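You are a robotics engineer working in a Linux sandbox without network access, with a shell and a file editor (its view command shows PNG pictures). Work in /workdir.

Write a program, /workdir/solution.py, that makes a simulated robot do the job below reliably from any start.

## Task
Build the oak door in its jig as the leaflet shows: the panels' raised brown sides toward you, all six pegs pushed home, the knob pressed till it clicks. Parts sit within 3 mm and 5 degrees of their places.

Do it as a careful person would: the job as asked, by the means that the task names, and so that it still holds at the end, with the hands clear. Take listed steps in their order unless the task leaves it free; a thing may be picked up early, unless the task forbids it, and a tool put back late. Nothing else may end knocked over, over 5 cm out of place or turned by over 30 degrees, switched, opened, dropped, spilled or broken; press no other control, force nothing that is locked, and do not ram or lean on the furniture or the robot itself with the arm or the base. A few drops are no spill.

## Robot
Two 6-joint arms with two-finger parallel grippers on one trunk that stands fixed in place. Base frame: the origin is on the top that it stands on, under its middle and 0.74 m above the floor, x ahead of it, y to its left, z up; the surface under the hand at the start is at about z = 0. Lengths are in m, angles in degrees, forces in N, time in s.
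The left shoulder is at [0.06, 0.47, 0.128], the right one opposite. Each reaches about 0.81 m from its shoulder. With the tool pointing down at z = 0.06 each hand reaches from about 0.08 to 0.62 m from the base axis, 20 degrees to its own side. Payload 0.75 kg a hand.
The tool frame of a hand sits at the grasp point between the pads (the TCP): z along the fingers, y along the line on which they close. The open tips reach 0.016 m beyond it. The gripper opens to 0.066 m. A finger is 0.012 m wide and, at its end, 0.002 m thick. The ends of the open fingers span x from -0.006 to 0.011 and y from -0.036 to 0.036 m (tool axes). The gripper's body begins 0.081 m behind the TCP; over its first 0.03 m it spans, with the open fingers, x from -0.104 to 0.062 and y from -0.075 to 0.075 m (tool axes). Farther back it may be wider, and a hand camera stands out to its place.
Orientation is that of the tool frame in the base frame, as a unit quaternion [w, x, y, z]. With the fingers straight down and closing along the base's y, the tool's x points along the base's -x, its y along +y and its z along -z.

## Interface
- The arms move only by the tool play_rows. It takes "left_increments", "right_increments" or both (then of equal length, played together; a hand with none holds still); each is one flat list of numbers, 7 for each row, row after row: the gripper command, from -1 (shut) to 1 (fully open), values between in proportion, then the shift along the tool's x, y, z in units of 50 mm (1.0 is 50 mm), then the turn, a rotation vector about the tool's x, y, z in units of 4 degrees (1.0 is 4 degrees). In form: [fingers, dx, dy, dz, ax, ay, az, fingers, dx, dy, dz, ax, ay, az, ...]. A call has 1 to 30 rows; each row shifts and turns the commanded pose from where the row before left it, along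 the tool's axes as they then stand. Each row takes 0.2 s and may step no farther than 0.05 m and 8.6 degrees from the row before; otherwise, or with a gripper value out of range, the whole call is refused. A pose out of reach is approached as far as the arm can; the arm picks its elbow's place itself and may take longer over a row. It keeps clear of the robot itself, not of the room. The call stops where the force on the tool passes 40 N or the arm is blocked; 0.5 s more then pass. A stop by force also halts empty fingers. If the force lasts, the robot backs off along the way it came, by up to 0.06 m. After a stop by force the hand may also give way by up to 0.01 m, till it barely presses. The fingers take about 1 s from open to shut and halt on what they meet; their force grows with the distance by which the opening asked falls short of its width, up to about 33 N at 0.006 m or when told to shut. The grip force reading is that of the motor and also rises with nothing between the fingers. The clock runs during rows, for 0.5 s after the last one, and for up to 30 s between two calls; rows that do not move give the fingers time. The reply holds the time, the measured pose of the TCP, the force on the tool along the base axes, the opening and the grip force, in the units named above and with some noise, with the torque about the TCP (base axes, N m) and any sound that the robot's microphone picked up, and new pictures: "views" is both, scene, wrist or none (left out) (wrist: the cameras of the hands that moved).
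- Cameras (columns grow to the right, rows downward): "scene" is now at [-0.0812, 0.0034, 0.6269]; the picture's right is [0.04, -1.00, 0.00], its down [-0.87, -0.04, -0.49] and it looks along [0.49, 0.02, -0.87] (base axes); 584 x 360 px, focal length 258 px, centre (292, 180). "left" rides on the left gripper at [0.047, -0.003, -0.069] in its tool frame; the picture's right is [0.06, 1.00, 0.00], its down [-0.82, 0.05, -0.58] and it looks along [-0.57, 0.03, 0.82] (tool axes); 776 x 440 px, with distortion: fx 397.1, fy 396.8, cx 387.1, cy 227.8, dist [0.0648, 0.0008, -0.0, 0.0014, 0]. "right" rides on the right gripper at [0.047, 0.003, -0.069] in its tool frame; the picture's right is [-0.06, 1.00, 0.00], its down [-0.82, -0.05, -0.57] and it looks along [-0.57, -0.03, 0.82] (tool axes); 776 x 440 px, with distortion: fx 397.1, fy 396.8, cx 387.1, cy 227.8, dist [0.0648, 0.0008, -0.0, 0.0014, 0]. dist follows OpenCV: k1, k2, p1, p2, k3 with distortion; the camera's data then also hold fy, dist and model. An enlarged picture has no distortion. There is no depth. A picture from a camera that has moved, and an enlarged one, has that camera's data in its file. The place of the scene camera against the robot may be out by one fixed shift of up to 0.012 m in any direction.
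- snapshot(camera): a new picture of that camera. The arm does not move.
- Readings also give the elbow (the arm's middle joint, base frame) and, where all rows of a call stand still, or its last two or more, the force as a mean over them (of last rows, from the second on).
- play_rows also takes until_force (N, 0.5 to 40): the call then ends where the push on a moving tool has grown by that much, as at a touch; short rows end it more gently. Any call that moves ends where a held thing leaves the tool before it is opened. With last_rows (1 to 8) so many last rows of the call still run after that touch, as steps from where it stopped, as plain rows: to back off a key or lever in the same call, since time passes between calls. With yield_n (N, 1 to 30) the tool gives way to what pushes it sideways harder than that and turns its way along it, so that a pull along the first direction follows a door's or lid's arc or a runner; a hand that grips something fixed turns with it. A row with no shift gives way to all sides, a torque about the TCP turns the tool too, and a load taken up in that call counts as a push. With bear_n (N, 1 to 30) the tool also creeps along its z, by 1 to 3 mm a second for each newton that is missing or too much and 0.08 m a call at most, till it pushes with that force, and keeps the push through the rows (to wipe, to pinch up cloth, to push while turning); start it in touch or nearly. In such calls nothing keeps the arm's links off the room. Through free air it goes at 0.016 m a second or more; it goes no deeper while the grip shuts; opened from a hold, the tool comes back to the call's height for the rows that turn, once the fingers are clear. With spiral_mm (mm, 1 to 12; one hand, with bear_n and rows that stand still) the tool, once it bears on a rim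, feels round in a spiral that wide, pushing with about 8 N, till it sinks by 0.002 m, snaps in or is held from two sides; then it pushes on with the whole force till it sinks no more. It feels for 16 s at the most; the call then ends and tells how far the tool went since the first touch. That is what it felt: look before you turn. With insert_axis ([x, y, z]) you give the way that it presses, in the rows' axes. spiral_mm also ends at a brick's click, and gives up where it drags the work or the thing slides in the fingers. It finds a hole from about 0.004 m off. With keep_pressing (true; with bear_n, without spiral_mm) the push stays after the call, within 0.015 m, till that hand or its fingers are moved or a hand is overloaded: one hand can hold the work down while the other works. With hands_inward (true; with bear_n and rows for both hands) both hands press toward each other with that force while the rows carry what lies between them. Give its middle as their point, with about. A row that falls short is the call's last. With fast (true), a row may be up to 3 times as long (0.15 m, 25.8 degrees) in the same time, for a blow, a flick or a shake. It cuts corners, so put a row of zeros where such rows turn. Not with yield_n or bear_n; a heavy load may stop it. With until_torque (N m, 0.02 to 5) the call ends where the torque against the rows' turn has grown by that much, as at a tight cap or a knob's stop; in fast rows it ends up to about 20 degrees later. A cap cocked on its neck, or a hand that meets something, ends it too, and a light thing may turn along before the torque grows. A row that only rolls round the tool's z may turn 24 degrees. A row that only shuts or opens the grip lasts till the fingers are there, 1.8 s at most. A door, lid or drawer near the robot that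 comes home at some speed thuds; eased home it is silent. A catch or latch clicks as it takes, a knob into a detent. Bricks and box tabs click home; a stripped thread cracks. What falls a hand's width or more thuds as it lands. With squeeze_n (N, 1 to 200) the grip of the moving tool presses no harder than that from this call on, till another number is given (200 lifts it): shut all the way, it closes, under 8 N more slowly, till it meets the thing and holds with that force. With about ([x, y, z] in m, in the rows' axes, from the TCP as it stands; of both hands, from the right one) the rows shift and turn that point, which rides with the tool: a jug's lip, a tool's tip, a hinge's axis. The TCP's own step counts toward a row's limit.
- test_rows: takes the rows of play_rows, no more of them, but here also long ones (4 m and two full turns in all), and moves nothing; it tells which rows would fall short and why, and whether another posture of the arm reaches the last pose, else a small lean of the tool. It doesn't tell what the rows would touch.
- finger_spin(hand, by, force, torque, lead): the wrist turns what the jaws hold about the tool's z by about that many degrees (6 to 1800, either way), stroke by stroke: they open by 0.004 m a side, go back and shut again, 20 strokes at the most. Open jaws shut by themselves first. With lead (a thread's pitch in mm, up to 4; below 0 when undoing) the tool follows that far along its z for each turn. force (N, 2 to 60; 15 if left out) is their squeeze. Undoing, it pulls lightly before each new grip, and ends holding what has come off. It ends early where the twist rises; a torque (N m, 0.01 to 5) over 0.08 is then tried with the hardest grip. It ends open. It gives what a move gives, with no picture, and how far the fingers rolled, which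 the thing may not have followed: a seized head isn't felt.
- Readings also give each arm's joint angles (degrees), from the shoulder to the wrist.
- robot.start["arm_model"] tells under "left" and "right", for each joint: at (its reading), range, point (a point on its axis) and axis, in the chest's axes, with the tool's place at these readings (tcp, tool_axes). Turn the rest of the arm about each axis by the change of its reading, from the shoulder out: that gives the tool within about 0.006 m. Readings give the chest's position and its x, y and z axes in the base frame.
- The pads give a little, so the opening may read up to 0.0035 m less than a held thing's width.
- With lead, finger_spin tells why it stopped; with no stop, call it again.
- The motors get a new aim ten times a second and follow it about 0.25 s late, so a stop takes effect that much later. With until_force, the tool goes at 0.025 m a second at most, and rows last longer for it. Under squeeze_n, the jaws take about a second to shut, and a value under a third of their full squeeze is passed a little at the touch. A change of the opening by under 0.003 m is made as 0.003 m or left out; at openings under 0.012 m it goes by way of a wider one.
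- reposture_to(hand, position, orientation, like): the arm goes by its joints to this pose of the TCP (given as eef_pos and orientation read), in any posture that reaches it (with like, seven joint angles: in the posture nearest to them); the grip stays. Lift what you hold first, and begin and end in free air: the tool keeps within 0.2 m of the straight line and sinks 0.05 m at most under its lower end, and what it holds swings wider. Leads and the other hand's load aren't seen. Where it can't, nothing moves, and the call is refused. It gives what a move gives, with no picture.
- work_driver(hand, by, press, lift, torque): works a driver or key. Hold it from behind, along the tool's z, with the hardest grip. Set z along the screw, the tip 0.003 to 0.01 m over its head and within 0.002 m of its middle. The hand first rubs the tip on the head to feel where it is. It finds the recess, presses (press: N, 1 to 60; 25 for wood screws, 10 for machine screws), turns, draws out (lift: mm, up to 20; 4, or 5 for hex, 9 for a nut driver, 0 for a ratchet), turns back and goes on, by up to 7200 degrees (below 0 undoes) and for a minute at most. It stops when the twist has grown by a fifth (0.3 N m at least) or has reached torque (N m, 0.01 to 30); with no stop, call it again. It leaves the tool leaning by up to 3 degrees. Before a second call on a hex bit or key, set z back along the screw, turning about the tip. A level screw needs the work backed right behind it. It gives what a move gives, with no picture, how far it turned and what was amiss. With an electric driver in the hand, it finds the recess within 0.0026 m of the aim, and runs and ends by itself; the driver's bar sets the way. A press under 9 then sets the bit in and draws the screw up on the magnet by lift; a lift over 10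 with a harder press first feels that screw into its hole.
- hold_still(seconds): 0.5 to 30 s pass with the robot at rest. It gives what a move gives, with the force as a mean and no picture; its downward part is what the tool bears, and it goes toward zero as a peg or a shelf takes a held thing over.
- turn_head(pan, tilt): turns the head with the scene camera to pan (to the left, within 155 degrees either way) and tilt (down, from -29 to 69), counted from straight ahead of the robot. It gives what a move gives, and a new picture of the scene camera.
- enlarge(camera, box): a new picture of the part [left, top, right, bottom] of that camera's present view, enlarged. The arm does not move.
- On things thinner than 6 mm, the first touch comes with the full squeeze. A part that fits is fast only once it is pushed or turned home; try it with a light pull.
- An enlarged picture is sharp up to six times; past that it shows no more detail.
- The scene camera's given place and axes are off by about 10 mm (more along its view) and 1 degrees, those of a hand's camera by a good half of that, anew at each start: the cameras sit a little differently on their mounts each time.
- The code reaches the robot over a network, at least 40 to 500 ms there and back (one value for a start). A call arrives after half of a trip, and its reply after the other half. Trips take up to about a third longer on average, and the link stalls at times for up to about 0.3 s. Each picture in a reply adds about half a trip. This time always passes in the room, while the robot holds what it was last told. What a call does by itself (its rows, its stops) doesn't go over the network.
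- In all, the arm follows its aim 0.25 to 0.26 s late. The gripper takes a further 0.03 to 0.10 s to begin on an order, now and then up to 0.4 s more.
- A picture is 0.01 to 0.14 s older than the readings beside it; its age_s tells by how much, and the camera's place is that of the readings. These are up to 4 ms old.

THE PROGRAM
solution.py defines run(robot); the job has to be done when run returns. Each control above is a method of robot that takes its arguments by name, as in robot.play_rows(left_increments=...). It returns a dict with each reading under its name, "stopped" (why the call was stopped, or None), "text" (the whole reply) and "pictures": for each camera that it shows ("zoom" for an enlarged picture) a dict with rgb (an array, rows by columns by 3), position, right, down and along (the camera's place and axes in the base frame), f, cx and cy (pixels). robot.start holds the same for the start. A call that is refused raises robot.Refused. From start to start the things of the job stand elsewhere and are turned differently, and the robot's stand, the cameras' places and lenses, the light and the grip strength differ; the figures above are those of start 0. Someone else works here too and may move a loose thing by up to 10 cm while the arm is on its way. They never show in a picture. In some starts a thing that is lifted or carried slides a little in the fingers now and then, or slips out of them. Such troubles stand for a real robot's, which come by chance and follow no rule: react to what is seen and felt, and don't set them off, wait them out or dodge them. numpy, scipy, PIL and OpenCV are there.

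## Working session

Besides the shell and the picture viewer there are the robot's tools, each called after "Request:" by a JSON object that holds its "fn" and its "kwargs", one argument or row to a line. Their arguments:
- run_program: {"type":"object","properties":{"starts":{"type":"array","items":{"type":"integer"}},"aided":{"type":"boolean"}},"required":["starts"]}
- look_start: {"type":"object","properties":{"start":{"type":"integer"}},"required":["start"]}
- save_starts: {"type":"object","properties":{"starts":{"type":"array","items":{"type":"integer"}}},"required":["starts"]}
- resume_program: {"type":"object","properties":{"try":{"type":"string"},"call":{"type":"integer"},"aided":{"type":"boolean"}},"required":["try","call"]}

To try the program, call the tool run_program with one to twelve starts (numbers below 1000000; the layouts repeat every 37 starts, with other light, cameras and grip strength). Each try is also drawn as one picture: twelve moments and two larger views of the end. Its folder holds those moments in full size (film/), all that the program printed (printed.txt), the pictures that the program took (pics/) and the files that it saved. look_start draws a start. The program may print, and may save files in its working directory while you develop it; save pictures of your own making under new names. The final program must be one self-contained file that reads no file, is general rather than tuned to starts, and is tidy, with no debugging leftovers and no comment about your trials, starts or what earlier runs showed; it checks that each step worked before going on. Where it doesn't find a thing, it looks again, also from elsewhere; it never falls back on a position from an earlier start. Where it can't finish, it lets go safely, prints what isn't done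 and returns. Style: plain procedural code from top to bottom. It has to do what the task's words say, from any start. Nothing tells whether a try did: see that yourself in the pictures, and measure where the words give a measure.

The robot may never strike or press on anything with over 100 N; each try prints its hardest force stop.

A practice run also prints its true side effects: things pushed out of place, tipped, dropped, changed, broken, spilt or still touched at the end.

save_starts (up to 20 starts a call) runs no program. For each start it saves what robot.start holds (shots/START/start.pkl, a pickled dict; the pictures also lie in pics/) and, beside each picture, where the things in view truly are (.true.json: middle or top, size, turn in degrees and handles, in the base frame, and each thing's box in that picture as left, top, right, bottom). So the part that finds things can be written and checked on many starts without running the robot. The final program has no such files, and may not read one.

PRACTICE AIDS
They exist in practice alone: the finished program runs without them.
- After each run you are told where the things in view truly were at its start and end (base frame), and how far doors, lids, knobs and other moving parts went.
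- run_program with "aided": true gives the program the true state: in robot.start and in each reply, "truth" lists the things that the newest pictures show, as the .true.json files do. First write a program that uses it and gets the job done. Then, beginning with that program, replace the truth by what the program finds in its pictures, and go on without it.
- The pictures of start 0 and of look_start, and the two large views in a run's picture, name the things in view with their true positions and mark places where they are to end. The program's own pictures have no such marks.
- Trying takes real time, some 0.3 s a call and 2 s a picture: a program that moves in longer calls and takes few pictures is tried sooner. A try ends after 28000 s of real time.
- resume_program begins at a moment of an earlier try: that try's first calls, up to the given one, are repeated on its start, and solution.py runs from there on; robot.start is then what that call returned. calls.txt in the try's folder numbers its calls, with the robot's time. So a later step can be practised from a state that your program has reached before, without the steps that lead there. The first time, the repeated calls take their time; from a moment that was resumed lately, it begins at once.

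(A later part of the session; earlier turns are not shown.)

Request:
{"fn": "run_program", "kwargs": {
  "starts": [24,16,14,4,0,23,17,28,2,22,5,9],
  "aided": true
}}

```text
start 24: the program ran to its end; ended at 1548 s after 739 calls; force stops 0; side effects: none; picture: runs/023_start24/film.png
truly, at the start (base frame, m): plain door stile middle [0.45, 0.17, 0.031], turned -90.0 degrees; knob stile middle [0.51, 0.17, 0.031], turned -90.0 degrees; end rail middle [0.194, -0.085, 0.01], turned 23.0 degrees; double-grooved rail middle [0.187, -0.257, 0.01], turned -29.0 degrees; end rail middle [0.487, -0.264, 0.01], turned 44.0 degrees; raised door panel middle [0.358, -0.35, 0.08], turned -90.0 degrees; raised door panel middle [0.433, -0.35, 0.08], turned -90.0 degrees; walnut peg middle [0.277, 0.248, 0.03], turned -90.0 degrees; walnut peg middle [0.277, 0.292, 0.03], turned -90.0 degrees; walnut peg middle [0.277, 0.338, 0.03], turned -90.0 degrees; walnut peg middle [0.277, 0.383, 0.03], turned -90.0 degrees; walnut peg middle [0.367, 0.247, 0.03], turned -90.0 degrees; walnut peg middle [0.367, 0.293, 0.03], turned -90.0 degrees; door knob middle [0.356, 0.383, 0.029], turned -90.0 degrees; door leaflet middle [0.68, -0.079, 0.133], turned -90.0 degrees
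truly, at the end (base frame, m): plain door stile middle [0.35, -0.02, 0.035], turned -90.0 degrees; knob stile middle [0.35, -0.02, 0.205], turned -90.0 degrees; end rail middle [0.35, 0.138, 0.12], turned -90.0 degrees; double-grooved rail middle [0.35, -0.02, 0.12], turned 90.0 degrees; end rail middle [0.35, -0.177, 0.12], turned 90.0 degrees; raised door panel middle [0.348, 0.059, 0.119], turned -90.0 degrees; raised door panel middle [0.348, -0.099, 0.119], turned -90.0 degrees; walnut peg middle [0.342, 0.138, 0.04], turned -87.0 degrees; walnut peg middle [0.341, -0.177, 0.04], turned -95.0 degrees; walnut peg middle [0.342, -0.021, 0.199], turned -91.0 degrees; walnut peg middle [0.342, -0.178, 0.199], turned -91.0 degrees; walnut peg middle [0.342, -0.019, 0.04], turned -92.0 degrees; walnut peg middle [0.342, 0.137, 0.199], turned -89.0 degrees; door knob middle [0.332, -0.1, 0.207], turned -90.0 degrees
The door is built.

start 16: the program ran to its end; ended at 1567 s after 830 calls; force stops 0; side effects: none; picture: runs/023_start16/film.png
truly, at the start (base frame, m): plain door stile middle [0.45, 0.32, 0.031], turned -90.0 degrees; knob stile middle [0.51, 0.32, 0.031], turned -90.0 degrees; end rail middle [0.488, 0.013, 0.01], turned 42.0 degrees; double-grooved rail middle [0.135, -0.198, 0.01], turned 163.0 degrees; end rail middle [0.131, 0.181, 0.01], turned -163.0 degrees; raised door panel middle [0.358, -0.2, 0.08], turned -90.0 degrees; raised door panel middle [0.433, -0.2, 0.08], turned -90.0 degrees; walnut peg middle [0.277, 0.398, 0.03], turned -90.0 degrees; walnut peg middle [0.277, 0.442, 0.03], turned -90.0 degrees; walnut peg middle [0.277, 0.488, 0.03], turned -90.0 degrees; walnut peg middle [0.277, 0.533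, 0.03], turned -90.0 degrees; walnut peg middle [0.367, 0.397, 0.03], turned -90.0 degrees; walnut peg middle [0.367, 0.443, 0.03], turned -90.0 degrees; door knob middle [0.356, 0.533, 0.029], turned -90.0 degrees
truly, at the end (base frame, m): plain door stile middle [0.35, 0.13, 0.035], turned 90.0 degrees; knob stile middle [0.35, 0.13, 0.205], turned -90.0 degrees; end rail middle [0.35, 0.287, 0.12], turned -90.0 degrees; double-grooved rail middle [0.35, 0.13, 0.12], turned 90.0 degrees; end rail middle [0.35, -0.027, 0.12], turned 90.0 degrees; raised door panel middle [0.348, 0.209, 0.119], turned -90.0 degrees; raised door panel middle [0.348, 0.051, 0.119], turned -90.0 degrees; walnut peg middle [0.342, 0.287, 0.199], turned -93.0 degrees; walnut peg middle [0.342, -0.028, 0.199], turned -80.0 degrees; walnut peg middle [0.343, -0.027, 0.04], turned -92.0 degrees; walnut peg middle [0.342, 0.287, 0.04], turned -80.0 degrees; walnut peg middle [0.342, 0.13, 0.04], turned -93.0 degrees; walnut peg middle [0.342, 0.129, 0.199], turned -91.0 degrees; door knob middle [0.332, 0.05, 0.207], turned -90.0 degrees
The door is built.

start 14: the program ran to its end; ended at 1572 s after 860 calls; force stops 0; side effects: none; picture: runs/023_start14/film.png
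truly, at the start (base frame, m): plain door stile middle [0.45, 0.02, 0.031], turned -90.0 degrees; knob stile middle [0.51, 0.02, 0.031], turned -90.0 degrees; end rail middle [0.142, -0.144, 0.01], turned -124.0 degrees; double-grooved rail middle [0.483, -0.296, 0.01], turned 3.0 degrees; end rail middle [0.557, -0.547, 0.01], turned 45.0 degrees; raised door panel middle [0.358, -0.5, 0.08], turned -90.0 degrees; raised door panel middle [0.433, -0.5, 0.08], turned -90.0 degrees; walnut peg middle [0.277, 0.098, 0.03], turned -90.0 degrees; walnut peg middle [0.277, 0.143, 0.03], turned -90.0 degrees; walnut peg middle [0.277, 0.188, 0.03], turned -90.0 degrees; walnut peg middle [0.277, 0.233, 0.03], turned -90.0 degrees; walnut peg middle [0.367, 0.098, 0.03], turned -90.0 degrees; walnut peg middle [0.367, 0.143, 0.03], turned -90.0 degrees; door knob middle [0.356, 0.233, 0.029], turned -90.0 degrees; door leaflet middle [0.662, -0.198, 0.133], turned -86.0 degrees
truly, at the end (base frame, m): plain door stile middle [0.35, -0.169, 0.035], turned -90.0 degrees; knob stile middle [0.35, -0.168, 0.205], turned -90.0 degrees; end rail middle [0.35, -0.326, 0.12], turned 90.0 degrees; double-grooved rail middle [0.35, -0.169, 0.12], turned -90.0 degrees; end rail middle [0.35, -0.011, 0.12], turned -90.0 degrees; raised door panel middle [0.348, -0.089, 0.119], turned -90.0 degrees; raised door panel middle [0.348, -0.247, 0.119], turned -90.0 degrees; walnut peg middle [0.343, -0.012, 0.04], turned -91.0 degrees; walnut peg middle [0.343, -0.326, 0.04], turned -100.0 degrees; walnut peg middle [0.342, -0.168, 0.199], turned -100.0 degrees; walnut peg middle [0.342, -0.326, 0.199], turned -91.0 degrees; walnut peg middle [0.343, -0.169, 0.04], turned -93.0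 degrees; walnut peg middle [0.343, -0.011, 0.199], turned -91.0 degrees; door knob middle [0.333, -0.248, 0.207], turned -90.0 degrees
Setback: the right arm was stopped: stopped in row 8 (right hand): the held thing left the tool; the commanded pose is now the measured one
The door is built.

start 4: the program ran to its end; ended at 1716 s after 949 calls; force stops 0; side effects: none; picture: runs/023_start4/film.png
truly, at the start (base frame, m): plain door stile middle [0.45, 0.12, 0.031], turned -90.0 degrees; knob stile middle [0.51, 0.12, 0.031], turned -90.0 degrees; end rail middle [0.234, -0.559, 0.01], turned -134.0 degrees; double-grooved rail middle [0.338, -0.394, 0.095], turned -90.0 degrees; end rail middle [0.477, -0.164, 0.01], turned -33.0 degrees; raised door panel middle [0.359, -0.4, 0.08], turned -90.0 degrees; raised door panel middle [0.433, -0.4, 0.08], turned -90.0 degrees; walnut peg middle [0.277, 0.198, 0.03], turned -90.0 degrees; walnut peg middle [0.277, 0.243, 0.03], turned -90.0 degrees; walnut peg middle [0.277, 0.288, 0.03], turned -90.0 degrees; walnut peg middle [0.277, 0.333, 0.03], turned -90.0 degrees; walnut peg middle [0.367, 0.198, 0.03], turned -90.0 degrees; walnut peg middle [0.367, 0.243, 0.03], turned -90.0 degrees; door knob middle [0.356, 0.333, 0.029], turned -90.0 degrees; door leaflet middle [0.677, -0.134, 0.133], turned -91.0 degrees
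truly, at the end (base frame, m): plain door stile middle [0.35, -0.069, 0.035], turned -90.0 degrees; knob stile middle [0.35, -0.069, 0.205], turned -90.0 degrees; end rail middle [0.35, 0.089, 0.12], turned -90.0 degrees; double-grooved rail middle [0.35, -0.069, 0.12], turned -90.0 degrees; end rail middle [0.35, -0.226, 0.12], turned 90.0 degrees; raised door panel middle [0.348, 0.011, 0.119], turned -90.0 degrees; raised door panel middle [0.348, -0.147, 0.119], turned -90.0 degrees; walnut peg middle [0.342, 0.088, 0.04], turned -89.0 degrees; walnut peg middle [0.343, -0.069, 0.199], turned -99.0 degrees; walnut peg middle [0.343, -0.226, 0.199], turned 99.0 degrees; walnut peg middle [0.343, -0.226, 0.04], turned -94.0 degrees; walnut peg middle [0.343, -0.069, 0.04], turned -93.0 degrees; walnut peg middle [0.343, 0.088, 0.199], turned -89.0 degrees; door knob middle [0.333, -0.149, 0.207], turned -90.0 degrees
The door is built.

start 0: the program ran to its end; ended at 367 s after 180 calls; force stops 0; side effects: none; picture: runs/023_start0/film.png
truly, at the start (base frame, m): plain door stile middle [0.4, 0.17, 0.031], turned -90.0 degrees; knob stile middle [0.46, 0.17, 0.031], turned -90.0 degrees; end rail middle [0.17, -0.065, 0.01], turned 146.0 degrees; double-grooved rail middle [0.274, -0.241, 0.032], turned 90.0 degrees; end rail middle [0.469, -0.301, 0.01], turned -161.0 degrees; raised door panel middle [0.308, -0.35, 0.08], turned -90.0 degrees; raised door panel middle [0.383, -0.35, 0.08], turned -90.0 degrees; walnut peg middle [0.227, 0.248, 0.03], turned -90.0 degrees; walnut peg middle [0.227, 0.293, 0.03], turned -90.0 degrees; walnut peg middle [0.227, 0.338, 0.03], turned -90.0 degrees; walnut peg middle [0.227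, 0.383, 0.03], turned -90.0 degrees; walnut peg middle [0.317, 0.248, 0.03], turned -90.0 degrees; walnut peg middle [0.317, 0.293, 0.03], turned -90.0 degrees; door knob middle [0.306, 0.383, 0.029], turned -90.0 degrees; door leaflet middle [0.624, -0.08, 0.133], turned -90.0 degrees
truly, at the end (base frame, m): plain door stile middle [0.3, -0.02, 0.035], turned -90.0 degrees; knob stile middle [0.46, 0.17, 0.031], turned -90.0 degrees; end rail middle [0.17, -0.065, 0.01], turned 146.0 degrees; double-grooved rail middle [0.274, -0.241, 0.032], turned 90.0 degrees; end rail middle [0.3, -0.178, 0.12], turned 90.0 degrees; raised door panel middle [0.308, -0.35, 0.08], turned -90.0 degrees; raised door panel middle [0.383, -0.35, 0.08], turned -90.0 degrees; walnut peg middle [0.227, 0.248, 0.03], turned -90.0 degrees; walnut peg middle [0.227, 0.293, 0.03], turned -90.0 degrees; walnut peg middle [0.227, 0.338, 0.03], turned -90.0 degrees; walnut peg middle [0.227, 0.383, 0.03], turned -90.0 degrees; walnut peg middle [0.317, 0.248, 0.03], turned -90.0 degrees; walnut peg middle [0.317, 0.293, 0.03], turned -90.0 degrees; door knob middle [0.306, 0.383, 0.029], turned -90.0 degrees
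Setback: no hand can bring the rail 2 to its place
Setback: no hand can bring the rail 2 to its place
Setback: no hand can bring the rail 2 to its place
Setback: no hand can bring the rail 2 to its place
Setback: no hand can bring the rail 2 to its place
Setback: no hand can bring the rail 2 to its place
Setback: no hand can bring the rail 2 to its place
Not done: knob stile, panel 1, panel 2, peg 1, peg 2, peg 3, peg 4, peg 5, peg 6, knob, rail 2, rail 3

start 23: the program ran to its end; ended at 3189 s after 1443 calls; force stops 0; side effects: none; picture: runs/023_start23/film.png
truly, at the start (base frame, m): plain door stile middle [0.45, 0.02, 0.031], turned -90.0 degrees; knob stile middle [0.51, 0.02, 0.031], turned -90.0 degrees; end rail middle [0.138, -0.652, 0.01], turned 1.0 degrees; double-grooved rail middle [0.483, -0.297, 0.029], turned 5.0 degrees; end rail middle [0.497, -0.291, 0.01], turned -158.0 degrees; raised door panel middle [0.358, -0.5, 0.08], turned -90.0 degrees; raised door panel middle [0.433, -0.5, 0.08], turned -90.0 degrees; walnut peg middle [0.277, 0.098, 0.03], turned -90.0 degrees; walnut peg middle [0.277, 0.143, 0.03], turned -90.0 degrees; walnut peg middle [0.277, 0.188, 0.03], turned -90.0 degrees; walnut peg middle [0.277, 0.233, 0.03], turned -90.0 degrees; walnut peg middle [0.367, 0.098, 0.03], turned -90.0 degrees; walnut peg middle [0.367, 0.143, 0.03], turned -90.0 degrees; door knob middle [0.356, 0.233, 0.029], turned -90.0 degrees; door leaflet middle [0.674, -0.23, 0.133], turned -90.0 degrees
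truly, at the end (base frame, m): plain door stile middle [0.35, -0.17, 0.035], turned -90.0 degrees; knob stile middle [0.35, -0.171, 0.205], turned -90.0 degrees; end rail middle [0.351, -0.328, 0.12], turned 90.0 degrees; double-grooved rail middle [0.35, -0.17, 0.12], turned -90.0 degrees; end rail middle [0.35, -0.013, 0.12], turned -90.0 degrees; raised door panel middle [0.348, -0.091, 0.119], turned -90.0 degrees; raised door panel middle [0.348, -0.249, 0.119], turned -90.0 degrees; walnut peg middle [0.342, -0.013, 0.04], turned -89.0 degrees; walnut peg middle [0.343, -0.17, 0.04], turned -94.0 degrees; walnut peg middle [0.344, -0.17, 0.199], turned -89.0 degrees; walnut peg middle [0.344, -0.328, 0.199], turned -92.0 degrees; walnut peg middle [0.344, -0.327, 0.04], turned -100.0 degrees; walnut peg middle [0.342, -0.013, 0.199], turned -91.0 degrees; door knob middle [0.334, -0.251, 0.207], turned -90.0 degrees
Setback: the right arm was stopped: stopped in row 8 (right hand): the held thing left the tool; the commanded pose is now the measured one
Setback: the right arm was stopped: stopped in row 7 (right hand): the held thing left the tool; the commanded pose is now the measured one
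Setback: the knob stile is nowhere to be seen
The door is built.

start 17: the program ran to its end; ended at 22 s after 8 calls; force stops 0; side effects: none; picture: runs/023_start17/film.png
truly, at the start (base frame, m): plain door stile middle [0.4, 0.17, 0.031], turned -90.0 degrees; knob stile middle [0.46, 0.17, 0.031], turned -90.0 degrees; end rail middle [0.357, -0.03, 0.044], turned -145.0 degrees; double-grooved rail middle [0.091, -0.275, 0.01], turned 151.0 degrees; end rail middle [0.324, 0.003, 0.042], turned -42.0 degrees; raised door panel middle [0.308, -0.35, 0.08], turned -90.0 degrees; raised door panel middle [0.383, -0.35, 0.08], turned -90.0 degrees; walnut peg middle [0.227, 0.248, 0.03], turned -90.0 degrees; walnut peg middle [0.227, 0.293, 0.03], turned -90.0 degrees; walnut peg middle [0.227, 0.338, 0.03], turned -90.0 degrees; walnut peg middle [0.227, 0.383, 0.03], turned -90.0 degrees; walnut peg middle [0.317, 0.248, 0.03], turned -90.0 degrees; walnut peg middle [0.317, 0.293, 0.03], turned -90.0 degrees; door knob middle [0.306, 0.383, 0.029], turned -90.0 degrees; door leaflet middle [0.62, -0.05, 0.133], turned -93.0 degrees
truly, at the end (base frame, m): plain door stile middle [0.4, 0.17, 0.031], turned -90.0 degrees; knob stile middle [0.46, 0.17, 0.031], turned -90.0 degrees; end rail middle [0.357, -0.03, 0.044], turned -145.0 degrees; double-grooved rail middle [0.091, -0.275, 0.01], turned 151.0 degrees; end rail middle [0.324, 0.003, 0.042], turned -42.0 degrees; raised door panel middle [0.308, -0.35, 0.08], turned -90.0 degrees; raised door panel middle [0.383, -0.35, 0.08], turned -90.0 degrees; walnut peg middle [0.227, 0.248, 0.03], turned -90.0 degrees; walnut peg middle [0.227, 0.293, 0.03], turned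 -90.0 degrees; walnut peg middle [0.227, 0.338, 0.03], turned -90.0 degrees; walnut peg middle [0.227, 0.383, 0.03], turned -90.0 degrees; walnut peg middle [0.317, 0.248, 0.03], turned -90.0 degrees; walnut peg middle [0.317, 0.293, 0.03], turned -90.0 degrees; door knob middle [0.306, 0.383, 0.029], turned -90.0 degrees
Setback: the right arm was held back
Not done: the whole door

start 28: the program ran to its end; ended at 1907 s after 822 calls; force stops 0; side effects: none; picture: runs/023_start28/film.png
truly, at the start (base frame, m): plain door stile middle [0.22, 0.092, 0.023], turned 102.0 degrees; knob stile middle [0.51, 0.22, 0.031], turned -90.0 degrees; end rail middle [0.479, 0.049, 0.05], turned -84.0 degrees; double-grooved rail middle [0.52, -0.352, 0.01], turned 154.0 degrees; end rail middle [0.48, -0.091, 0.01], turned -19.0 degrees; raised door panel middle [0.358, -0.3, 0.08], turned -90.0 degrees; raised door panel middle [0.433, -0.3, 0.08], turned -90.0 degrees; walnut peg middle [0.277, 0.298, 0.03], turned -90.0 degrees; walnut peg middle [0.277, 0.343, 0.03], turned -90.0 degrees; walnut peg middle [0.277, 0.388, 0.03], turned -90.0 degrees; walnut peg middle [0.277, 0.433, 0.03], turned -90.0 degrees; walnut peg middle [0.367, 0.298, 0.03], turned -90.0 degrees; walnut peg middle [0.367, 0.343, 0.03], turned -90.0 degrees; door knob middle [0.356, 0.433, 0.029], turned -90.0 degrees; door leaflet middle [0.674, -0.03, 0.133], turned -90.0 degrees
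truly, at the end (base frame, m): plain door stile middle [0.35, 0.03, 0.035], turned 90.0 degrees; knob stile middle [0.349, 0.029, 0.205], turned -90.0 degrees; end rail middle [0.35, 0.187, 0.12], turned -90.0 degrees; double-grooved rail middle [0.35, 0.029, 0.12], turned 90.0 degrees; end rail middle [0.35, -0.128, 0.12], turned 90.0 degrees; raised door panel middle [0.348, 0.108, 0.119], turned -90.0 degrees; raised door panel middle [0.348, -0.05, 0.119], turned -90.0 degrees; walnut peg middle [0.343, 0.187, 0.04], turned -90.0 degrees; walnut peg middle [0.342, -0.128, 0.04], turned -103.0 degrees; walnut peg middle [0.342, 0.029, 0.199], turned -93.0 degrees; walnut peg middle [0.342, -0.128, 0.199], turned -92.0 degrees; walnut peg middle [0.343, 0.029, 0.04], turned -93.0 degrees; walnut peg middle [0.342, 0.187, 0.199], turned -88.0 degrees; door knob middle [0.332, -0.051, 0.207], turned -90.0 degrees
The door is built.

start 2: the program ran to its end; ended at 24 s after 8 calls; force stops 0; side effects: none; picture: runs/023_start2/film.png
truly, at the start (base frame, m): plain door stile middle [0.45, 0.22, 0.031], turned -90.0 degrees; knob stile middle [0.51, 0.22, 0.031], turned -90.0 degrees; double-grooved rail middle [0.205, -0.299, 0.029], turned -105.0 degrees; end rail middle [0.197, -0.019, 0.01], turned -2.0 degrees; raised door panel middle [0.358, -0.3, 0.08], turned -90.0 degrees; raised door panel middle [0.433, -0.3, 0.08], turned -90.0 degrees; walnut peg middle [0.277, 0.298, 0.03], turned -90.0 degrees; walnut peg middle [0.277, 0.343, 0.03], turned -90.0 degrees; walnut peg middle [0.277, 0.388, 0.03], turned -90.0 degrees; walnut peg middle [0.277, 0.433, 0.03], turned -90.0 degrees; walnut peg middle [0.367, 0.298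, 0.03], turned -90.0 degrees; walnut peg middle [0.367, 0.343, 0.03], turned -90.0 degrees; door knob middle [0.356, 0.433, 0.029], turned -90.0 degrees; door leaflet middle [0.663, -0.006, 0.133], turned -91.0 degrees
truly, at the end (base frame, m): plain door stile middle [0.45, 0.22, 0.031], turned -90.0 degrees; knob stile middle [0.51, 0.22, 0.031], turned -90.0 degrees; end rail middle [0.461, -0.437, 0.01], turned 102.0 degrees; double-grooved rail middle [0.205, -0.299, 0.029], turned -105.0 degrees; end rail middle [0.197, -0.019, 0.01], turned -2.0 degrees; raised door panel middle [0.358, -0.3, 0.08], turned -90.0 degrees; raised door panel middle [0.433, -0.3, 0.08], turned -90.0 degrees; walnut peg middle [0.277, 0.298, 0.03], turned -90.0 degrees; walnut peg middle [0.277, 0.343, 0.03], turned -90.0 degrees; walnut peg middle [0.277, 0.388, 0.03], turned -90.0 degrees; walnut peg middle [0.277, 0.433, 0.03], turned -90.0 degrees; walnut peg middle [0.367, 0.298, 0.03], turned -90.0 degrees; walnut peg middle [0.367, 0.343, 0.03], turned -90.0 degrees; door knob middle [0.356, 0.433, 0.029], turned -90.0 degrees
Setback: the right arm was held back
Not done: the whole door

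start 22: the program ran to its end; ended at 20 s after 7 calls; force stops 0; side effects: none; picture: runs/023_start22/film.png
truly, at the start (base frame, m): plain door stile middle [0.4, 0.22, 0.031], turned -90.0 degrees; knob stile middle [0.46, 0.22, 0.031], turned -90.0 degrees; end rail middle [0.342, -0.194, 0.023], turned 91.0 degrees; double-grooved rail middle [0.183, 0.053, 0.01], turned -7.0 degrees; end rail middle [0.453, -0.16, 0.01], turned 13.0 degrees; raised door panel middle [0.308, -0.3, 0.08], turned -90.0 degrees; raised door panel middle [0.383, -0.3, 0.08], turned -90.0 degrees; walnut peg middle [0.227, 0.298, 0.03], turned -90.0 degrees; walnut peg middle [0.227, 0.342, 0.03], turned -90.0 degrees; walnut peg middle [0.227, 0.388, 0.03], turned -90.0 degrees; walnut peg middle [0.227, 0.433, 0.03], turned -90.0 degrees; walnut peg middle [0.317, 0.297, 0.03], turned -90.0 degrees; walnut peg middle [0.317, 0.343, 0.03], turned -90.0 degrees; door knob middle [0.306, 0.433, 0.029], turned -90.0 degrees; door leaflet middle [0.628, -0.02, 0.133], turned -90.0 degrees
truly, at the end (base frame, m): plain door stile middle [0.4, 0.22, 0.031], turned -90.0 degrees; knob stile middle [0.46, 0.22, 0.031], turned -90.0 degrees; end rail middle [0.342, -0.194, 0.023], turned 91.0 degrees; double-grooved rail middle [0.183, 0.053, 0.01], turned -7.0 degrees; end rail middle [0.453, -0.16, 0.01], turned 13.0 degrees; raised door panel middle [0.308, -0.3, 0.08], turned -90.0 degrees; raised door panel middle [0.383, -0.3, 0.08], turned -90.0 degrees; walnut peg middle [0.227, 0.298, 0.03], turned -90.0 degrees; walnut peg middle [0.227, 0.342, 0.03], turned -90.0 degrees; walnut peg middle [0.227, 0.388, 0.03], turned -90.0 degrees; walnut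 peg middle [0.227, 0.433, 0.03], turned -90.0 degrees; walnut peg middle [0.317, 0.297, 0.03], turned -90.0 degrees; walnut peg middle [0.317, 0.343, 0.03], turned -90.0 degrees; door knob middle [0.306, 0.433, 0.029], turned -90.0 degrees
Setback: the right arm was held back
Not done: the whole door

start 5: the program ran to its end; ended at 1794 s after 953 calls; force stops 0; side effects: none; picture: runs/023_start5/film.png
truly, at the start (base frame, m): plain door stile middle [0.45, 0.02, 0.031], turned -90.0 degrees; knob stile middle [0.51, 0.02, 0.031], turned -90.0 degrees; end rail middle [0.501, -0.378, 0.01], turned -135.0 degrees; double-grooved rail middle [0.301, -0.348, 0.033], turned 21.0 degrees; end rail middle [0.142, -0.652, 0.01], turned 23.0 degrees; raised door panel middle [0.358, -0.5, 0.08], turned -90.0 degrees; raised door panel middle [0.433, -0.5, 0.08], turned -90.0 degrees; walnut peg middle [0.277, 0.098, 0.03], turned -90.0 degrees; walnut peg middle [0.277, 0.142, 0.03], turned -90.0 degrees; walnut peg middle [0.277, 0.188, 0.03], turned -90.0 degrees; walnut peg middle [0.277, 0.233, 0.03], turned -90.0 degrees; walnut peg middle [0.367, 0.097, 0.03], turned -90.0 degrees; walnut peg middle [0.367, 0.143, 0.03], turned -90.0 degrees; door knob middle [0.356, 0.233, 0.029], turned -90.0 degrees; door leaflet middle [0.661, -0.158, 0.133], turned -91.0 degrees
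truly, at the end (base frame, m): plain door stile middle [0.35, -0.17, 0.035], turned -90.0 degrees; knob stile middle [0.35, -0.17, 0.205], turned -90.0 degrees; end rail middle [0.35, -0.012, 0.12], turned -90.0 degrees; double-grooved rail middle [0.35, -0.169, 0.12], turned 90.0 degrees; end rail middle [0.35, -0.327, 0.12], turned 90.0 degrees; raised door panel middle [0.348, -0.091, 0.119], turned -90.0 degrees; raised door panel middle [0.348, -0.248, 0.119], turned -90.0 degrees; walnut peg middle [0.342, -0.17, 0.04], turned -91.0 degrees; walnut peg middle [0.343, -0.327, 0.04], turned -93.0 degrees; walnut peg middle [0.343, -0.17, 0.199], turned -78.0 degrees; walnut peg middle [0.277, 0.233, 0.03], turned -90.0 degrees; walnut peg middle [0.342, -0.012, 0.04], turned -91.0 degrees; walnut peg middle [0.342, -0.012, 0.199], turned 99.0 degrees; door knob middle [0.356, 0.233, 0.029], turned -90.0 degrees
Setback: no hand can bring the peg 5 to its place

start 9: the program ran to its end; ended at 255 s after 112 calls; force stops 0; side effects: none; picture: runs/023_start9/film.png
truly, at the start (base frame, m): plain door stile middle [0.409, 0.398, 0.023], turned 92.0 degrees; knob stile middle [0.51, 0.32, 0.031], turned -90.0 degrees; end rail middle [0.159, 0.175, 0.01], turned 5.0 degrees; double-grooved rail middle [0.249, -0.031, 0.01], turned -17.0 degrees; end rail middle [0.458, -0.334, 0.01], turned -107.0 degrees; raised door panel middle [0.358, -0.2, 0.08], turned -90.0 degrees; raised door panel middle [0.433, -0.2, 0.08], turned -90.0 degrees; walnut peg middle [0.277, 0.398, 0.03], turned -90.0 degrees; walnut peg middle [0.277, 0.442, 0.03], turned -90.0 degrees; walnut peg middle [0.277, 0.488, 0.03], turned -90.0 degrees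; walnut peg middle [0.277, 0.533, 0.03], turned -90.0 degrees; walnut peg middle [0.367, 0.397, 0.03], turned -90.0 degrees; walnut peg middle [0.367, 0.443, 0.03], turned -90.0 degrees; door knob middle [0.356, 0.533, 0.029], turned -90.0 degrees
truly, at the end (base frame, m): plain door stile middle [0.409, 0.398, 0.023], turned 92.0 degrees; knob stile middle [0.51, 0.32, 0.031], turned -90.0 degrees; end rail middle [0.159, 0.175, 0.01], turned 5.0 degrees; double-grooved rail middle [0.249, -0.031, 0.01], turned -17.0 degrees; end rail middle [0.149, -0.176, 0.01], turned 27.0 degrees; raised door panel middle [0.358, -0.2, 0.08], turned -90.0 degrees; raised door panel middle [0.433, -0.2, 0.08], turned -90.0 degrees; walnut peg middle [0.277, 0.398, 0.03], turned -90.0 degrees; walnut peg middle [0.277, 0.442, 0.03], turned -90.0 degrees; walnut peg middle [0.277, 0.488, 0.03], turned -90.0 degrees; walnut peg middle [0.277, 0.533, 0.03], turned -90.0 degrees; walnut peg middle [0.367, 0.397, 0.03], turned -90.0 degrees; walnut peg middle [0.367, 0.443, 0.03], turned -90.0 degrees; door knob middle [0.356, 0.533, 0.029], turned -90.0 degrees
Setback: no hand can bring the plain stile to its place
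Setback: no hand can bring the plain stile to its place
Setback: no hand can bring the plain stile to its place
Setback: no hand can bring the plain stile to its place
Setback: no hand can bring the plain stile to its place
Setback: no hand can bring the plain stile to its place
Setback: no hand can bring the plain stile to its place
Not done: plain stile, knob stile, panel 1, panel 2, peg 1, peg 2, peg 3, peg 4, peg 5, peg 6, knob, rail 1, rail 2, rail 3
```

```bash
cd /workdir; ./py dev/sumry.py 023; tail -12 runs/023_start5/log.txt | cut -c1-200; grep -h "held back \[" runs/023_*/log.txt; grep -n "def draw_back" -A22 src/*.py | cut -c1-190
```

```text
== start0 179/327 END n=13 knob s[160, 190, -174] end ra[-130, 112, -110] double[-26, -221, -88] raised[10, -251, -40] raised[85, -251, -40] walnut[-66, 110, -10] walnut[-66, 156, -10] walnut[-66, 200, -10] walnut[-66, 246, -10] walnut[24, 110, -10] walnut[24, 156, -10] door k[23, 483, -178]
    137 SETBACK no hand can bring the rail 2 to its place | 144 SETBACK no hand can bring the rail 2 to its place | 151 SETBACK no hand can bring the rail 2 to its place | 158 SETBACK no hand can bring the rail 2 to its place | 165 SETBACK no hand can bring the rail 2 to its place | 172 SETBACK no hand can bring the rail 2 to its place | 179 SETBACK no hand can bring the rail 2 to its place 
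== start2 7/23 END n=13 knob s[60, 0, -170] end ra[11, -500, -106] double[-245, -519, -87] end ra[-253, -82, -106] raised[-90, -441, -36] raised[-15, -441, -36] walnut[-166, 78, -6] walnut[-166, -34, -6] walnut[-166, 10, -6] walnut[-166, 56, -6] walnut[-76, 78, -6] walnut[-76, -34, -6] door k[-77, 293, -174]
== start4 948/1713 END n=13 
    934 ~ snap 
== start5  n=13 walnut[-66, 246, -10] door k[23, 483, -178]
    884 SETBACK no hand can bring the peg 5 to its place | 952 CRASH uild_door 
== start9 111/220 END n=13 knob s[101, -78, -162] end ra[-250, -66, -98] double[-160, -429, -98] end ra[-260, -416, -98] raised[-49, -519, -28] raised[26, -519, -28] walnut[-126, 0, 2] walnut[-126, 44, 2] walnut[-126, -68, 2] walnut[-126, -22, 2] walnut[-36, -1, 2] walnut[-36, 45, 2] door k[-36, 215, -166]
    75 SETBACK no hand can bring the plain stile to its place | 81 SETBACK no hand can bring the plain stile to its place | 87 SETBACK no hand can bring the plain stile to its place | 93 SETBACK no hand can bring the plain stile to its place | 99 SETBACK no hand can bring the plain stile to its place | 105 SETBACK no hand can bring the plain stile to its place | 111 SETBACK no hand can bring the plain stile to its place 
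== start14 859/1569 END n=13 
    106 STOP stopped in row 8 (right hand): the held thing left th | 107 ! right arm was stopped: stopped in row 8 (right hand): th | 844 ~ snap 
== start16 829/1564 END n=13 
    814 ~ snap 
== start17 7/21 END n=13 knob s[60, 0, -170] end ra[-43, -42, -72] double[-309, -445, -106] end ra[-76, -10, -74] raised[-90, -441, -36] raised[-15, -441, -36] walnut[-166, 78, -6] walnut[-166, -34, -6] walnut[-166, 10, -6] walnut[-166, 56, -6] walnut[-76, 78, -6] walnut[-76, -34, -6] door k[-77, 293, -174]
== start22 6/20 END n=13 knob s[60, 0, -170] end ra[-58, -256, -93] double[-217, -167, -106] end ra[53, -222, -106] raised[-90, -441, -36] raised[-15, -441, -36] walnut[-166, 78, -6] walnut[-166, -36, -6] walnut[-166, 10, -6] walnut[-166, 56, -6] walnut[-76, 77, -6] walnut[-76, -34, -6] door k[-77, 293, -174]
== start23 1442/3187 END n=13 
    81 STOP stopped in row 8 (right hand): the held thing left the | 82 ! right arm was stopped: stopped in row 8 (right hand): the | 483 STOP stopped in row 7 (right hand): the held thing left th | 484 ! right arm was stopped: stopped in row 7 (right hand): th | 563 ! knob stile is nowhere to be seen | 1111 ~ snap 
== start24 738/1543 END n=13 walnut[-2, 0, 0]
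    723 ~ snap 
== start28 821/1901 END n=13 
    806 ~ snap 
    arm = carry_out(cell, part, plan)
  File "solution.py", line 2210, in carry_out
    take(cell, plan.arm, part, plan.grip, plan.take.likeness)
    ~~~~^^^^^^^^^^^^^^^^^^^^^^^^^^^^^^^^^^^^^^^^^^^^^^^^^^^^^
  File "solution.py", line 2118, in take
    reach_in(cell, arm, part, g, likeness)
    ~~~~~~~~^^^^^^^^^^^^^^^^^^^^^^^^^^^^^^
  File "solution.py", line 2108, in reach_in
    arm.barred += [arm.q] * (apart(part, expected, place(part)) < 0.005)
                  ~~~~~~~~^~~~~~~~~~~~~~~~~~~~~~~~~~~~~~~~~~~~~~~~~~~~~~
TypeError: can't multiply sequence by non-int of type 'numpy.bool'

5/19 held back [-10 -28 105 0 95 0] [1.93 1.3 -0.72 -1.58 0.21 1.48]
5/21 held back [-10 -28 105 0 95 0] [2.43 1.38 -0.42 -1.89 0.32 2.18]
4/18 held back [-10 -28 105 0 95 0] [2.2 0.91 -0.52 -1.7 0.58 1.8]
src/j_survey.py:5:def draw_back(cell, arm):
src/j_survey.py-6-    """From the start, draw the hand up and in before it swings aside."""
src/j_survey.py-7-    follow(cell, arm, [np.r_[arm.q[0], PARK[arm.hand][1:]], PARK[arm.hand]])
src/j_survey.py-8-    command_afresh(cell, arm)
src/j_survey.py-9-
src/j_survey.py-10-
src/j_survey.py-11-def values_at(view, picture, points):
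src/j_survey.py-12-    pixels, depth = project(view, points)
src/j_survey.py-13-    at = np.clip(np.rint(pixels), 0, view.size - 1).astype(int)
src/j_survey.py-14-    return picture[at[..., 1], at[..., 0]] * in_picture(view, pixels, depth, 0)
src/j_survey.py-15-
src/j_survey.py-16-
src/j_survey.py-17-def best_spot(view, picture, inside, outside, xs, ys, turns):
src/j_survey.py-18-    """The pose on the table at which the inside points lie on high values of the picture and the others on low ones."""
src/j_survey.py-19-    shifts = np.array(corners_of(xs, ys, [0]))
src/j_survey.py-20-    weights = np.r_[np.full(len(inside), 1 / len(inside)), np.full(len(outside), -1 / len(outside))]
src/j_survey.py-21-    scores = np.array([values_at(view, picture, np.vstack([inside, outside]) @ rot_z(turn).T + shifts[:, None]) @ weights
src/j_survey.py-22-                       for turn in turns])
src/j_survey.py-23-    turn, shift = np.unravel_index(scores.argmax(), scores.shape)
src/j_survey.py-24-    return pose(shifts[shift], rot_z(turns[turn])), scores.max()
src/j_survey.py-25-
src/j_survey.py-26-
src/j_survey.py-27-def table_views(cell):
```

```bash
cd /workdir; grep -E "PLAN|SETB|no way" runs/023_start5/log.txt | tail -9 | cut -c1-140;  awk -F'/' '($1>=940)' runs/023_start5/log.txt | grep -v "^ " | cut -c1-130 | head; grep -E "PLAN|SETB|no way" runs/023_start9/log.txt | head -5 | cut -c1-140; grep -E "PLAN|SETB|no way" runs/023_start0/log.txt | head -5| cut -c1-140; cat dev/draw.py | head -30; ./py - <<'E'
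import cv2,numpy as np,glob
ims=[]
for s in (0,9,5):
    fs=sorted(glob.glob(f'/workdir/runs/023_start{s}/pics/*zoom*.png'));print(len(fs),fs[-8:][0])
    im=cv2.imread(sorted(glob.glob(f'/workdir/runs/023_start{s}/film/*.png'))[-1]);print(im.shape,sorted(glob.glob(f'/workdir/runs/023_start{s}/film/*.png'))[-3:])
E
```

```text
423/797 PLAN peg 1 left hole False 3.78 grip 1 [-10 0 0] tool z [0.54 0.01 -0.84]
469/876 PLAN peg 2 left hole False 3.03 grip 1 [-10 0 0] tool z [0.31 -0.95 0]
536/1002 PLAN peg 3 right hole False 4.13 grip 1 [-10 0 0] tool z [0.75 0.02 -0.66]
579/1084 PLAN peg 4 right hole False 3.77 grip 1 [-10 0 0] tool z [0.55 -0.2 -0.81]
643/1210 PLAN peg 5 left hole False 3.16 grip 1 [-10 0 0] tool z [0.77 -0.64 0]
765/1443 PLAN peg 5 right hole False 3.25 grip 1 [-10 0 0] tool z [0.95 0.31 0]
884/1669 SETBACK no hand can bring the peg 5 to its place
896/1682 PLAN peg 5 right hole False 3.25 grip 1 [-10 0 0] tool z [0.95 0.31 0]
941/1771 PLAN peg 6 right hole False 1.48 grip 1 [-10 0 0] tool z [0.29 0.01 -0.96]
941/1771 PLAN peg 6 right hole False 1.48 grip 1 [-10 0 0] tool z [0.29 0.01 -0.96]
944/1781   fit peg 6 0.93 0.84 57 [0 -0.2 -0.3 0 -0.9 0.6] sd [0.2 0.7 0.6 0 1.7 1.7]
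948/1787   fit peg 6 0.92 0.81 59 [0 0.7 -0 0 -0.2 0] sd [0.1 0.4 0.3 0 0.8 0.9]
952/1793   fit peg 6 0.66 0.62 64 [-0.4 -0.1 -0.1 0 -0.1 -0.2] sd [0.1 0.4 0.3 0 0.8 0.8]
952/1793 CRASH uild_door
TypeError: can't multiply sequence by non-int of type 'numpy.bool'
52/167 PLAN rail 2 right table False 2.56 grip 1 [0 0 0] tool z [0.23 -0.44 -0.87]
75/220 SETBACK no hand can bring the plain stile to its place
81/220 SETBACK no hand can bring the plain stile to its place
87/220 SETBACK no hand can bring the plain stile to its place
93/220 SETBACK no hand can bring the plain stile to its place
56/169 PLAN plain stile left jig False 3.17 grip 0 [0 0 5] tool z [0 -0.5 -0.87]
99/264 PLAN rail 1 right mortise False 3.3 grip 1 [0 0 15] tool z [-0.71 -0 -0.71]
137/327 SETBACK no hand can bring the rail 2 to its place
144/327 SETBACK no hand can bring the rail 2 to its place
151/327 SETBACK no hand can bring the rail 2 to its place
def overlay(view,things,targets=None,step=3,scale=1):
    im=np.clip(view.image,0,255).astype(np.uint8)
    if scale!=1: im=cv2.resize(im,None,fx=scale,fy=scale,interpolation=cv2.INTER_CUBIC)
    s=edge_samples(view,targets or things,things,step)
    if len(s.owner):
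        sc,off=edge_profiles(s,4); ok=(sc*(np.abs(off)<1.5)).max(1)>0.25
        for p,o in zip(s.pixels,ok):
            cv2.circle(im,tuple(int(round(v*16)) for v in (p+.5)*scale-.5),14,(0,60,255) if o else (255,0,0),-1,cv2.LINE_AA,4)
    return im
97 /workdir/runs/023_start0/pics/200_zoom.png
(400, 640, 3) ['/workdir/runs/023_start0/film/09_292s.png', '/workdir/runs/023_start0/film/10_344s.png', '/workdir/runs/023_start0/film/11_367s.png']
67 /workdir/runs/023_start9/pics/127_zoom.png
(400, 640, 3) ['/workdir/runs/023_start9/film/09_204s.png', '/workdir/runs/023_start9/film/10_246s.png', '/workdir/runs/023_start9/film/11_255s.png']
263 /workdir/runs/023_start5/pics/962_zoom.png
(400, 640, 3) ['/workdir/runs/023_start5/film/09_1319s.png', '/workdir/runs/023_start5/film/10_1540s.png', '/workdir/runs/023_start5/film/11_1794s.png']
```

```bash
cd /workdir; awk -F'/' '($1>=655 && $1<=900)' runs/023_start5/log.txt | grep -E "feed|feel|in hole|lined|PLAN|seated peg 5|SETB|HEARD|held" | sed -E 's/ F \[.*//; s/^([0-9]+)\/[0-9]+/\1/' | awk '{ if ($2=="feed") {printf "%s:%s(%s,%s) ", $3, substr($4,2), $5, $6} else {print ""; printf "%s | ", substr($0,1,110)} }' | cut -c1-330; ./py - <<'E'
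import cv2,numpy as np,glob
ims=[cv2.imread(sorted(glob.glob(f'/workdir/runs/023_start{s}/film/*.png'))[-1]) for s in (0,9,5)]
ims.append(cv2.resize(cv2.imread(sorted(glob.glob('/workdir/runs/023_start5/snap07*.jpg'))[-1]),(640,400)))
cv2.imwrite('/workdir/v/a.png',np.vstack([np.hstack(ims[:2]),np.hstack(ims[2:])]))
E
```

```text
662  lined up [-0.5 -0.4 0.6 -0.2 0.2 -0] | 0:37.9(0.7,-0.9) 0:33.6(0,-0.8) 0:31.4(0,-1.1) 0:29.5(0.4,-0.4) 0:26.3(0.2,-0.6) 0:22.5(0.6,0.2) 0:20.2(0.6,-0.3) 0:18.1(0.4,-0.4) 0:15.6(0.8,0.1) 0:12.2(1.1,0.2) 0:8.8(0.5,0.1) 0:5.8(0.5,-0.1) 0:4(0.7,0.1) 0:3.8(1.3,-0.1) 3:3.3(1,-0.3) 6:3(0.5,-0.3) 9:2.8(0.4,-0.4) 
682  in hole [-0.7 -0.7 0.7 -0.3 2.1 -0.8] lean [10.2 0.2 0.3 -0 1 0] | 
687  seated peg 5 True [-2.1 0.4 -0.4 0 -1.3 -1] | 0:21(0.2,-0.5) 0:16.7(0.7,2.1) 0:13.2(-0.8,-0.1) 0:9.2(0.2,-0) 0:5.9(0.6,1.6) 0:4.8(-1.4,0.3) 3:4.8(-0.8,0.6) 6:4.7(-0.8,0.6) 9:4.7(-0.4,0.1) 12:4.4(-0.3,0.1) 16:4.1(-0.1,-0.2) 
711  seated peg 5 True [-1.2 0.8 0.7 0.1 -5.2 -1.4] | 0:20.5(-0.7,0.4) 0:15.8(0.3,0.7) 0:11.6(-0.1,0.8) 0:7.7(0,1) 0:5.2(1.6,-0.6) 0:4.7(-1.7,0) 3:4.9(-1,0.2) 6:5(-0.8,0.2) 9:5(-0.5,0.1) 12:4.8(-0.4,0.1) 16:4.3(-0.2,-0) 20:4.1(0,0) 24:3.7(0.2,0) 
736  seated peg 5 True [-1.2 -0.1 0.7 0 -5.2 -0.1] | 0:19.9(-0.4,1.8) 0:15.9(-1.3,0.4) 0:11.3(-0.8,0.3) 0:6.9(-1.4,0.4) 0:5.4(-1.5,1.9) 0:4.7(-1.9,0.9) 3:5(-1.6,0.8) 6:5(-0.9,0.2) 9:5(-0.8,0.2) 12:4.8(-0.7,0.1) 16:4.5(-0.7,0) 20:4.2(-0.7,-0.1) 24:3.8(-0.6,-0.1) 28:3.2(-0.5,-0.1) 
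763  seated peg 5 True [-1.1 0.7 0.5 0.1 -5.7 -0.9] | 
765 PLAN peg 5 right hole False 3.25 grip 1 [-10 0 0] tool z [0.95 0.31 0] | 
784  lined up [0.6 0.3 -0.6 -0.1 -0.2 0.2] | 0:36(0.6,0.4) 0:31.8(0.3,-0.2) 0:28.1(0.3,-0.1) 0:24.1(0.4,-1.1) 0:20.5(-0.5,0.3) 0:17.4(-0.8,0.4) 0:14.3(-0.7,0) 0:10.8(-1,0.2) 0:8.3(-0.9,0.3) 0:4.8(-1,0.2) 0:2.2(-1.7,0.8) 0:2.2(-0.7,0.3) 3:2(-0.7,0.5) 6:2(-0.6,0.4) 9:1.8(-0.6,0.5) 
802  in hole [2 0.8 0.7 0.8 1.4 -0.1] lean [9.6 -0 0.9 -0.1 1.6 0] | 
807  seated peg 5 True [-7.1 -0.9 -1.1 -0 -1.1 1.4] | 0:26.4(-0.1,1) 0:22.5(0.4,0.8) 0:19.3(-1,-0.4) 0:16(0.4,-0.1) 0:12.5(0,0.4) 0:9.1(0.5,1.4) 0:5.8(1.3,1.1) 0:5.1(-0.2,1.4) 3:5.1(0.1,0.8) 6:5.1(0,0.9) 9:4.9(0.1,0.8) 12:4.7(0.2,0.8) 16:4.3(0.3,0.9) 
832  seated peg 5 True [-1.2 -0 0.7 0 -6.7 -0.6] | 0:19.9(1,1.3) 0:15.8(-0.1,-0.1) 0:11.6(1.1,1.5) 0:7.7(0.9,0.7) 0:5.5(-1.1,-0.1) 0:4.9(-1.1,0) 3:4.8(-0.4,0.2) 6:4.8(-0.3,0.1) 9:4.7(-0.2,-0.1) 12:4.6(-0.2,-0.1) 16:4.3(-0.1,-0.1) 20:3.7(-0.2,-0.1) 24:3.4(-0.2,-0.1) 
858  seated peg 5 True [-1.1 0.4 0.5 0 -5.6 -0.7] | 0:17.9(1.6,2) 0:14(2.4,2.1) 0:10.1(2.2,0.6) 0:6(0.8,-0.8) 0:5.2(-1.2,-0.4) 3:5.2(-0.8,-0.3) 6:5(-0.7,-0.4) 9:4.8(-0.7,-0.4) 12:4.4(-0.6,-0.5) 16:4.2(-0.5,-0.3) 20:3.9(-0.4,-0.5) 24:3.7(-0.3,-0.4) 28:3.2(-0.3,-0.8) 
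884  seated peg 5 True [-1.1 0.3 0.3 0 -4.4 -0.7] | 
884 SETBACK no hand can bring the peg 5 to its place | 
896 PLAN peg 5 right hole False 3.25 grip 1 [-10 0 0] tool z [0.95 0.31 0] | 
```

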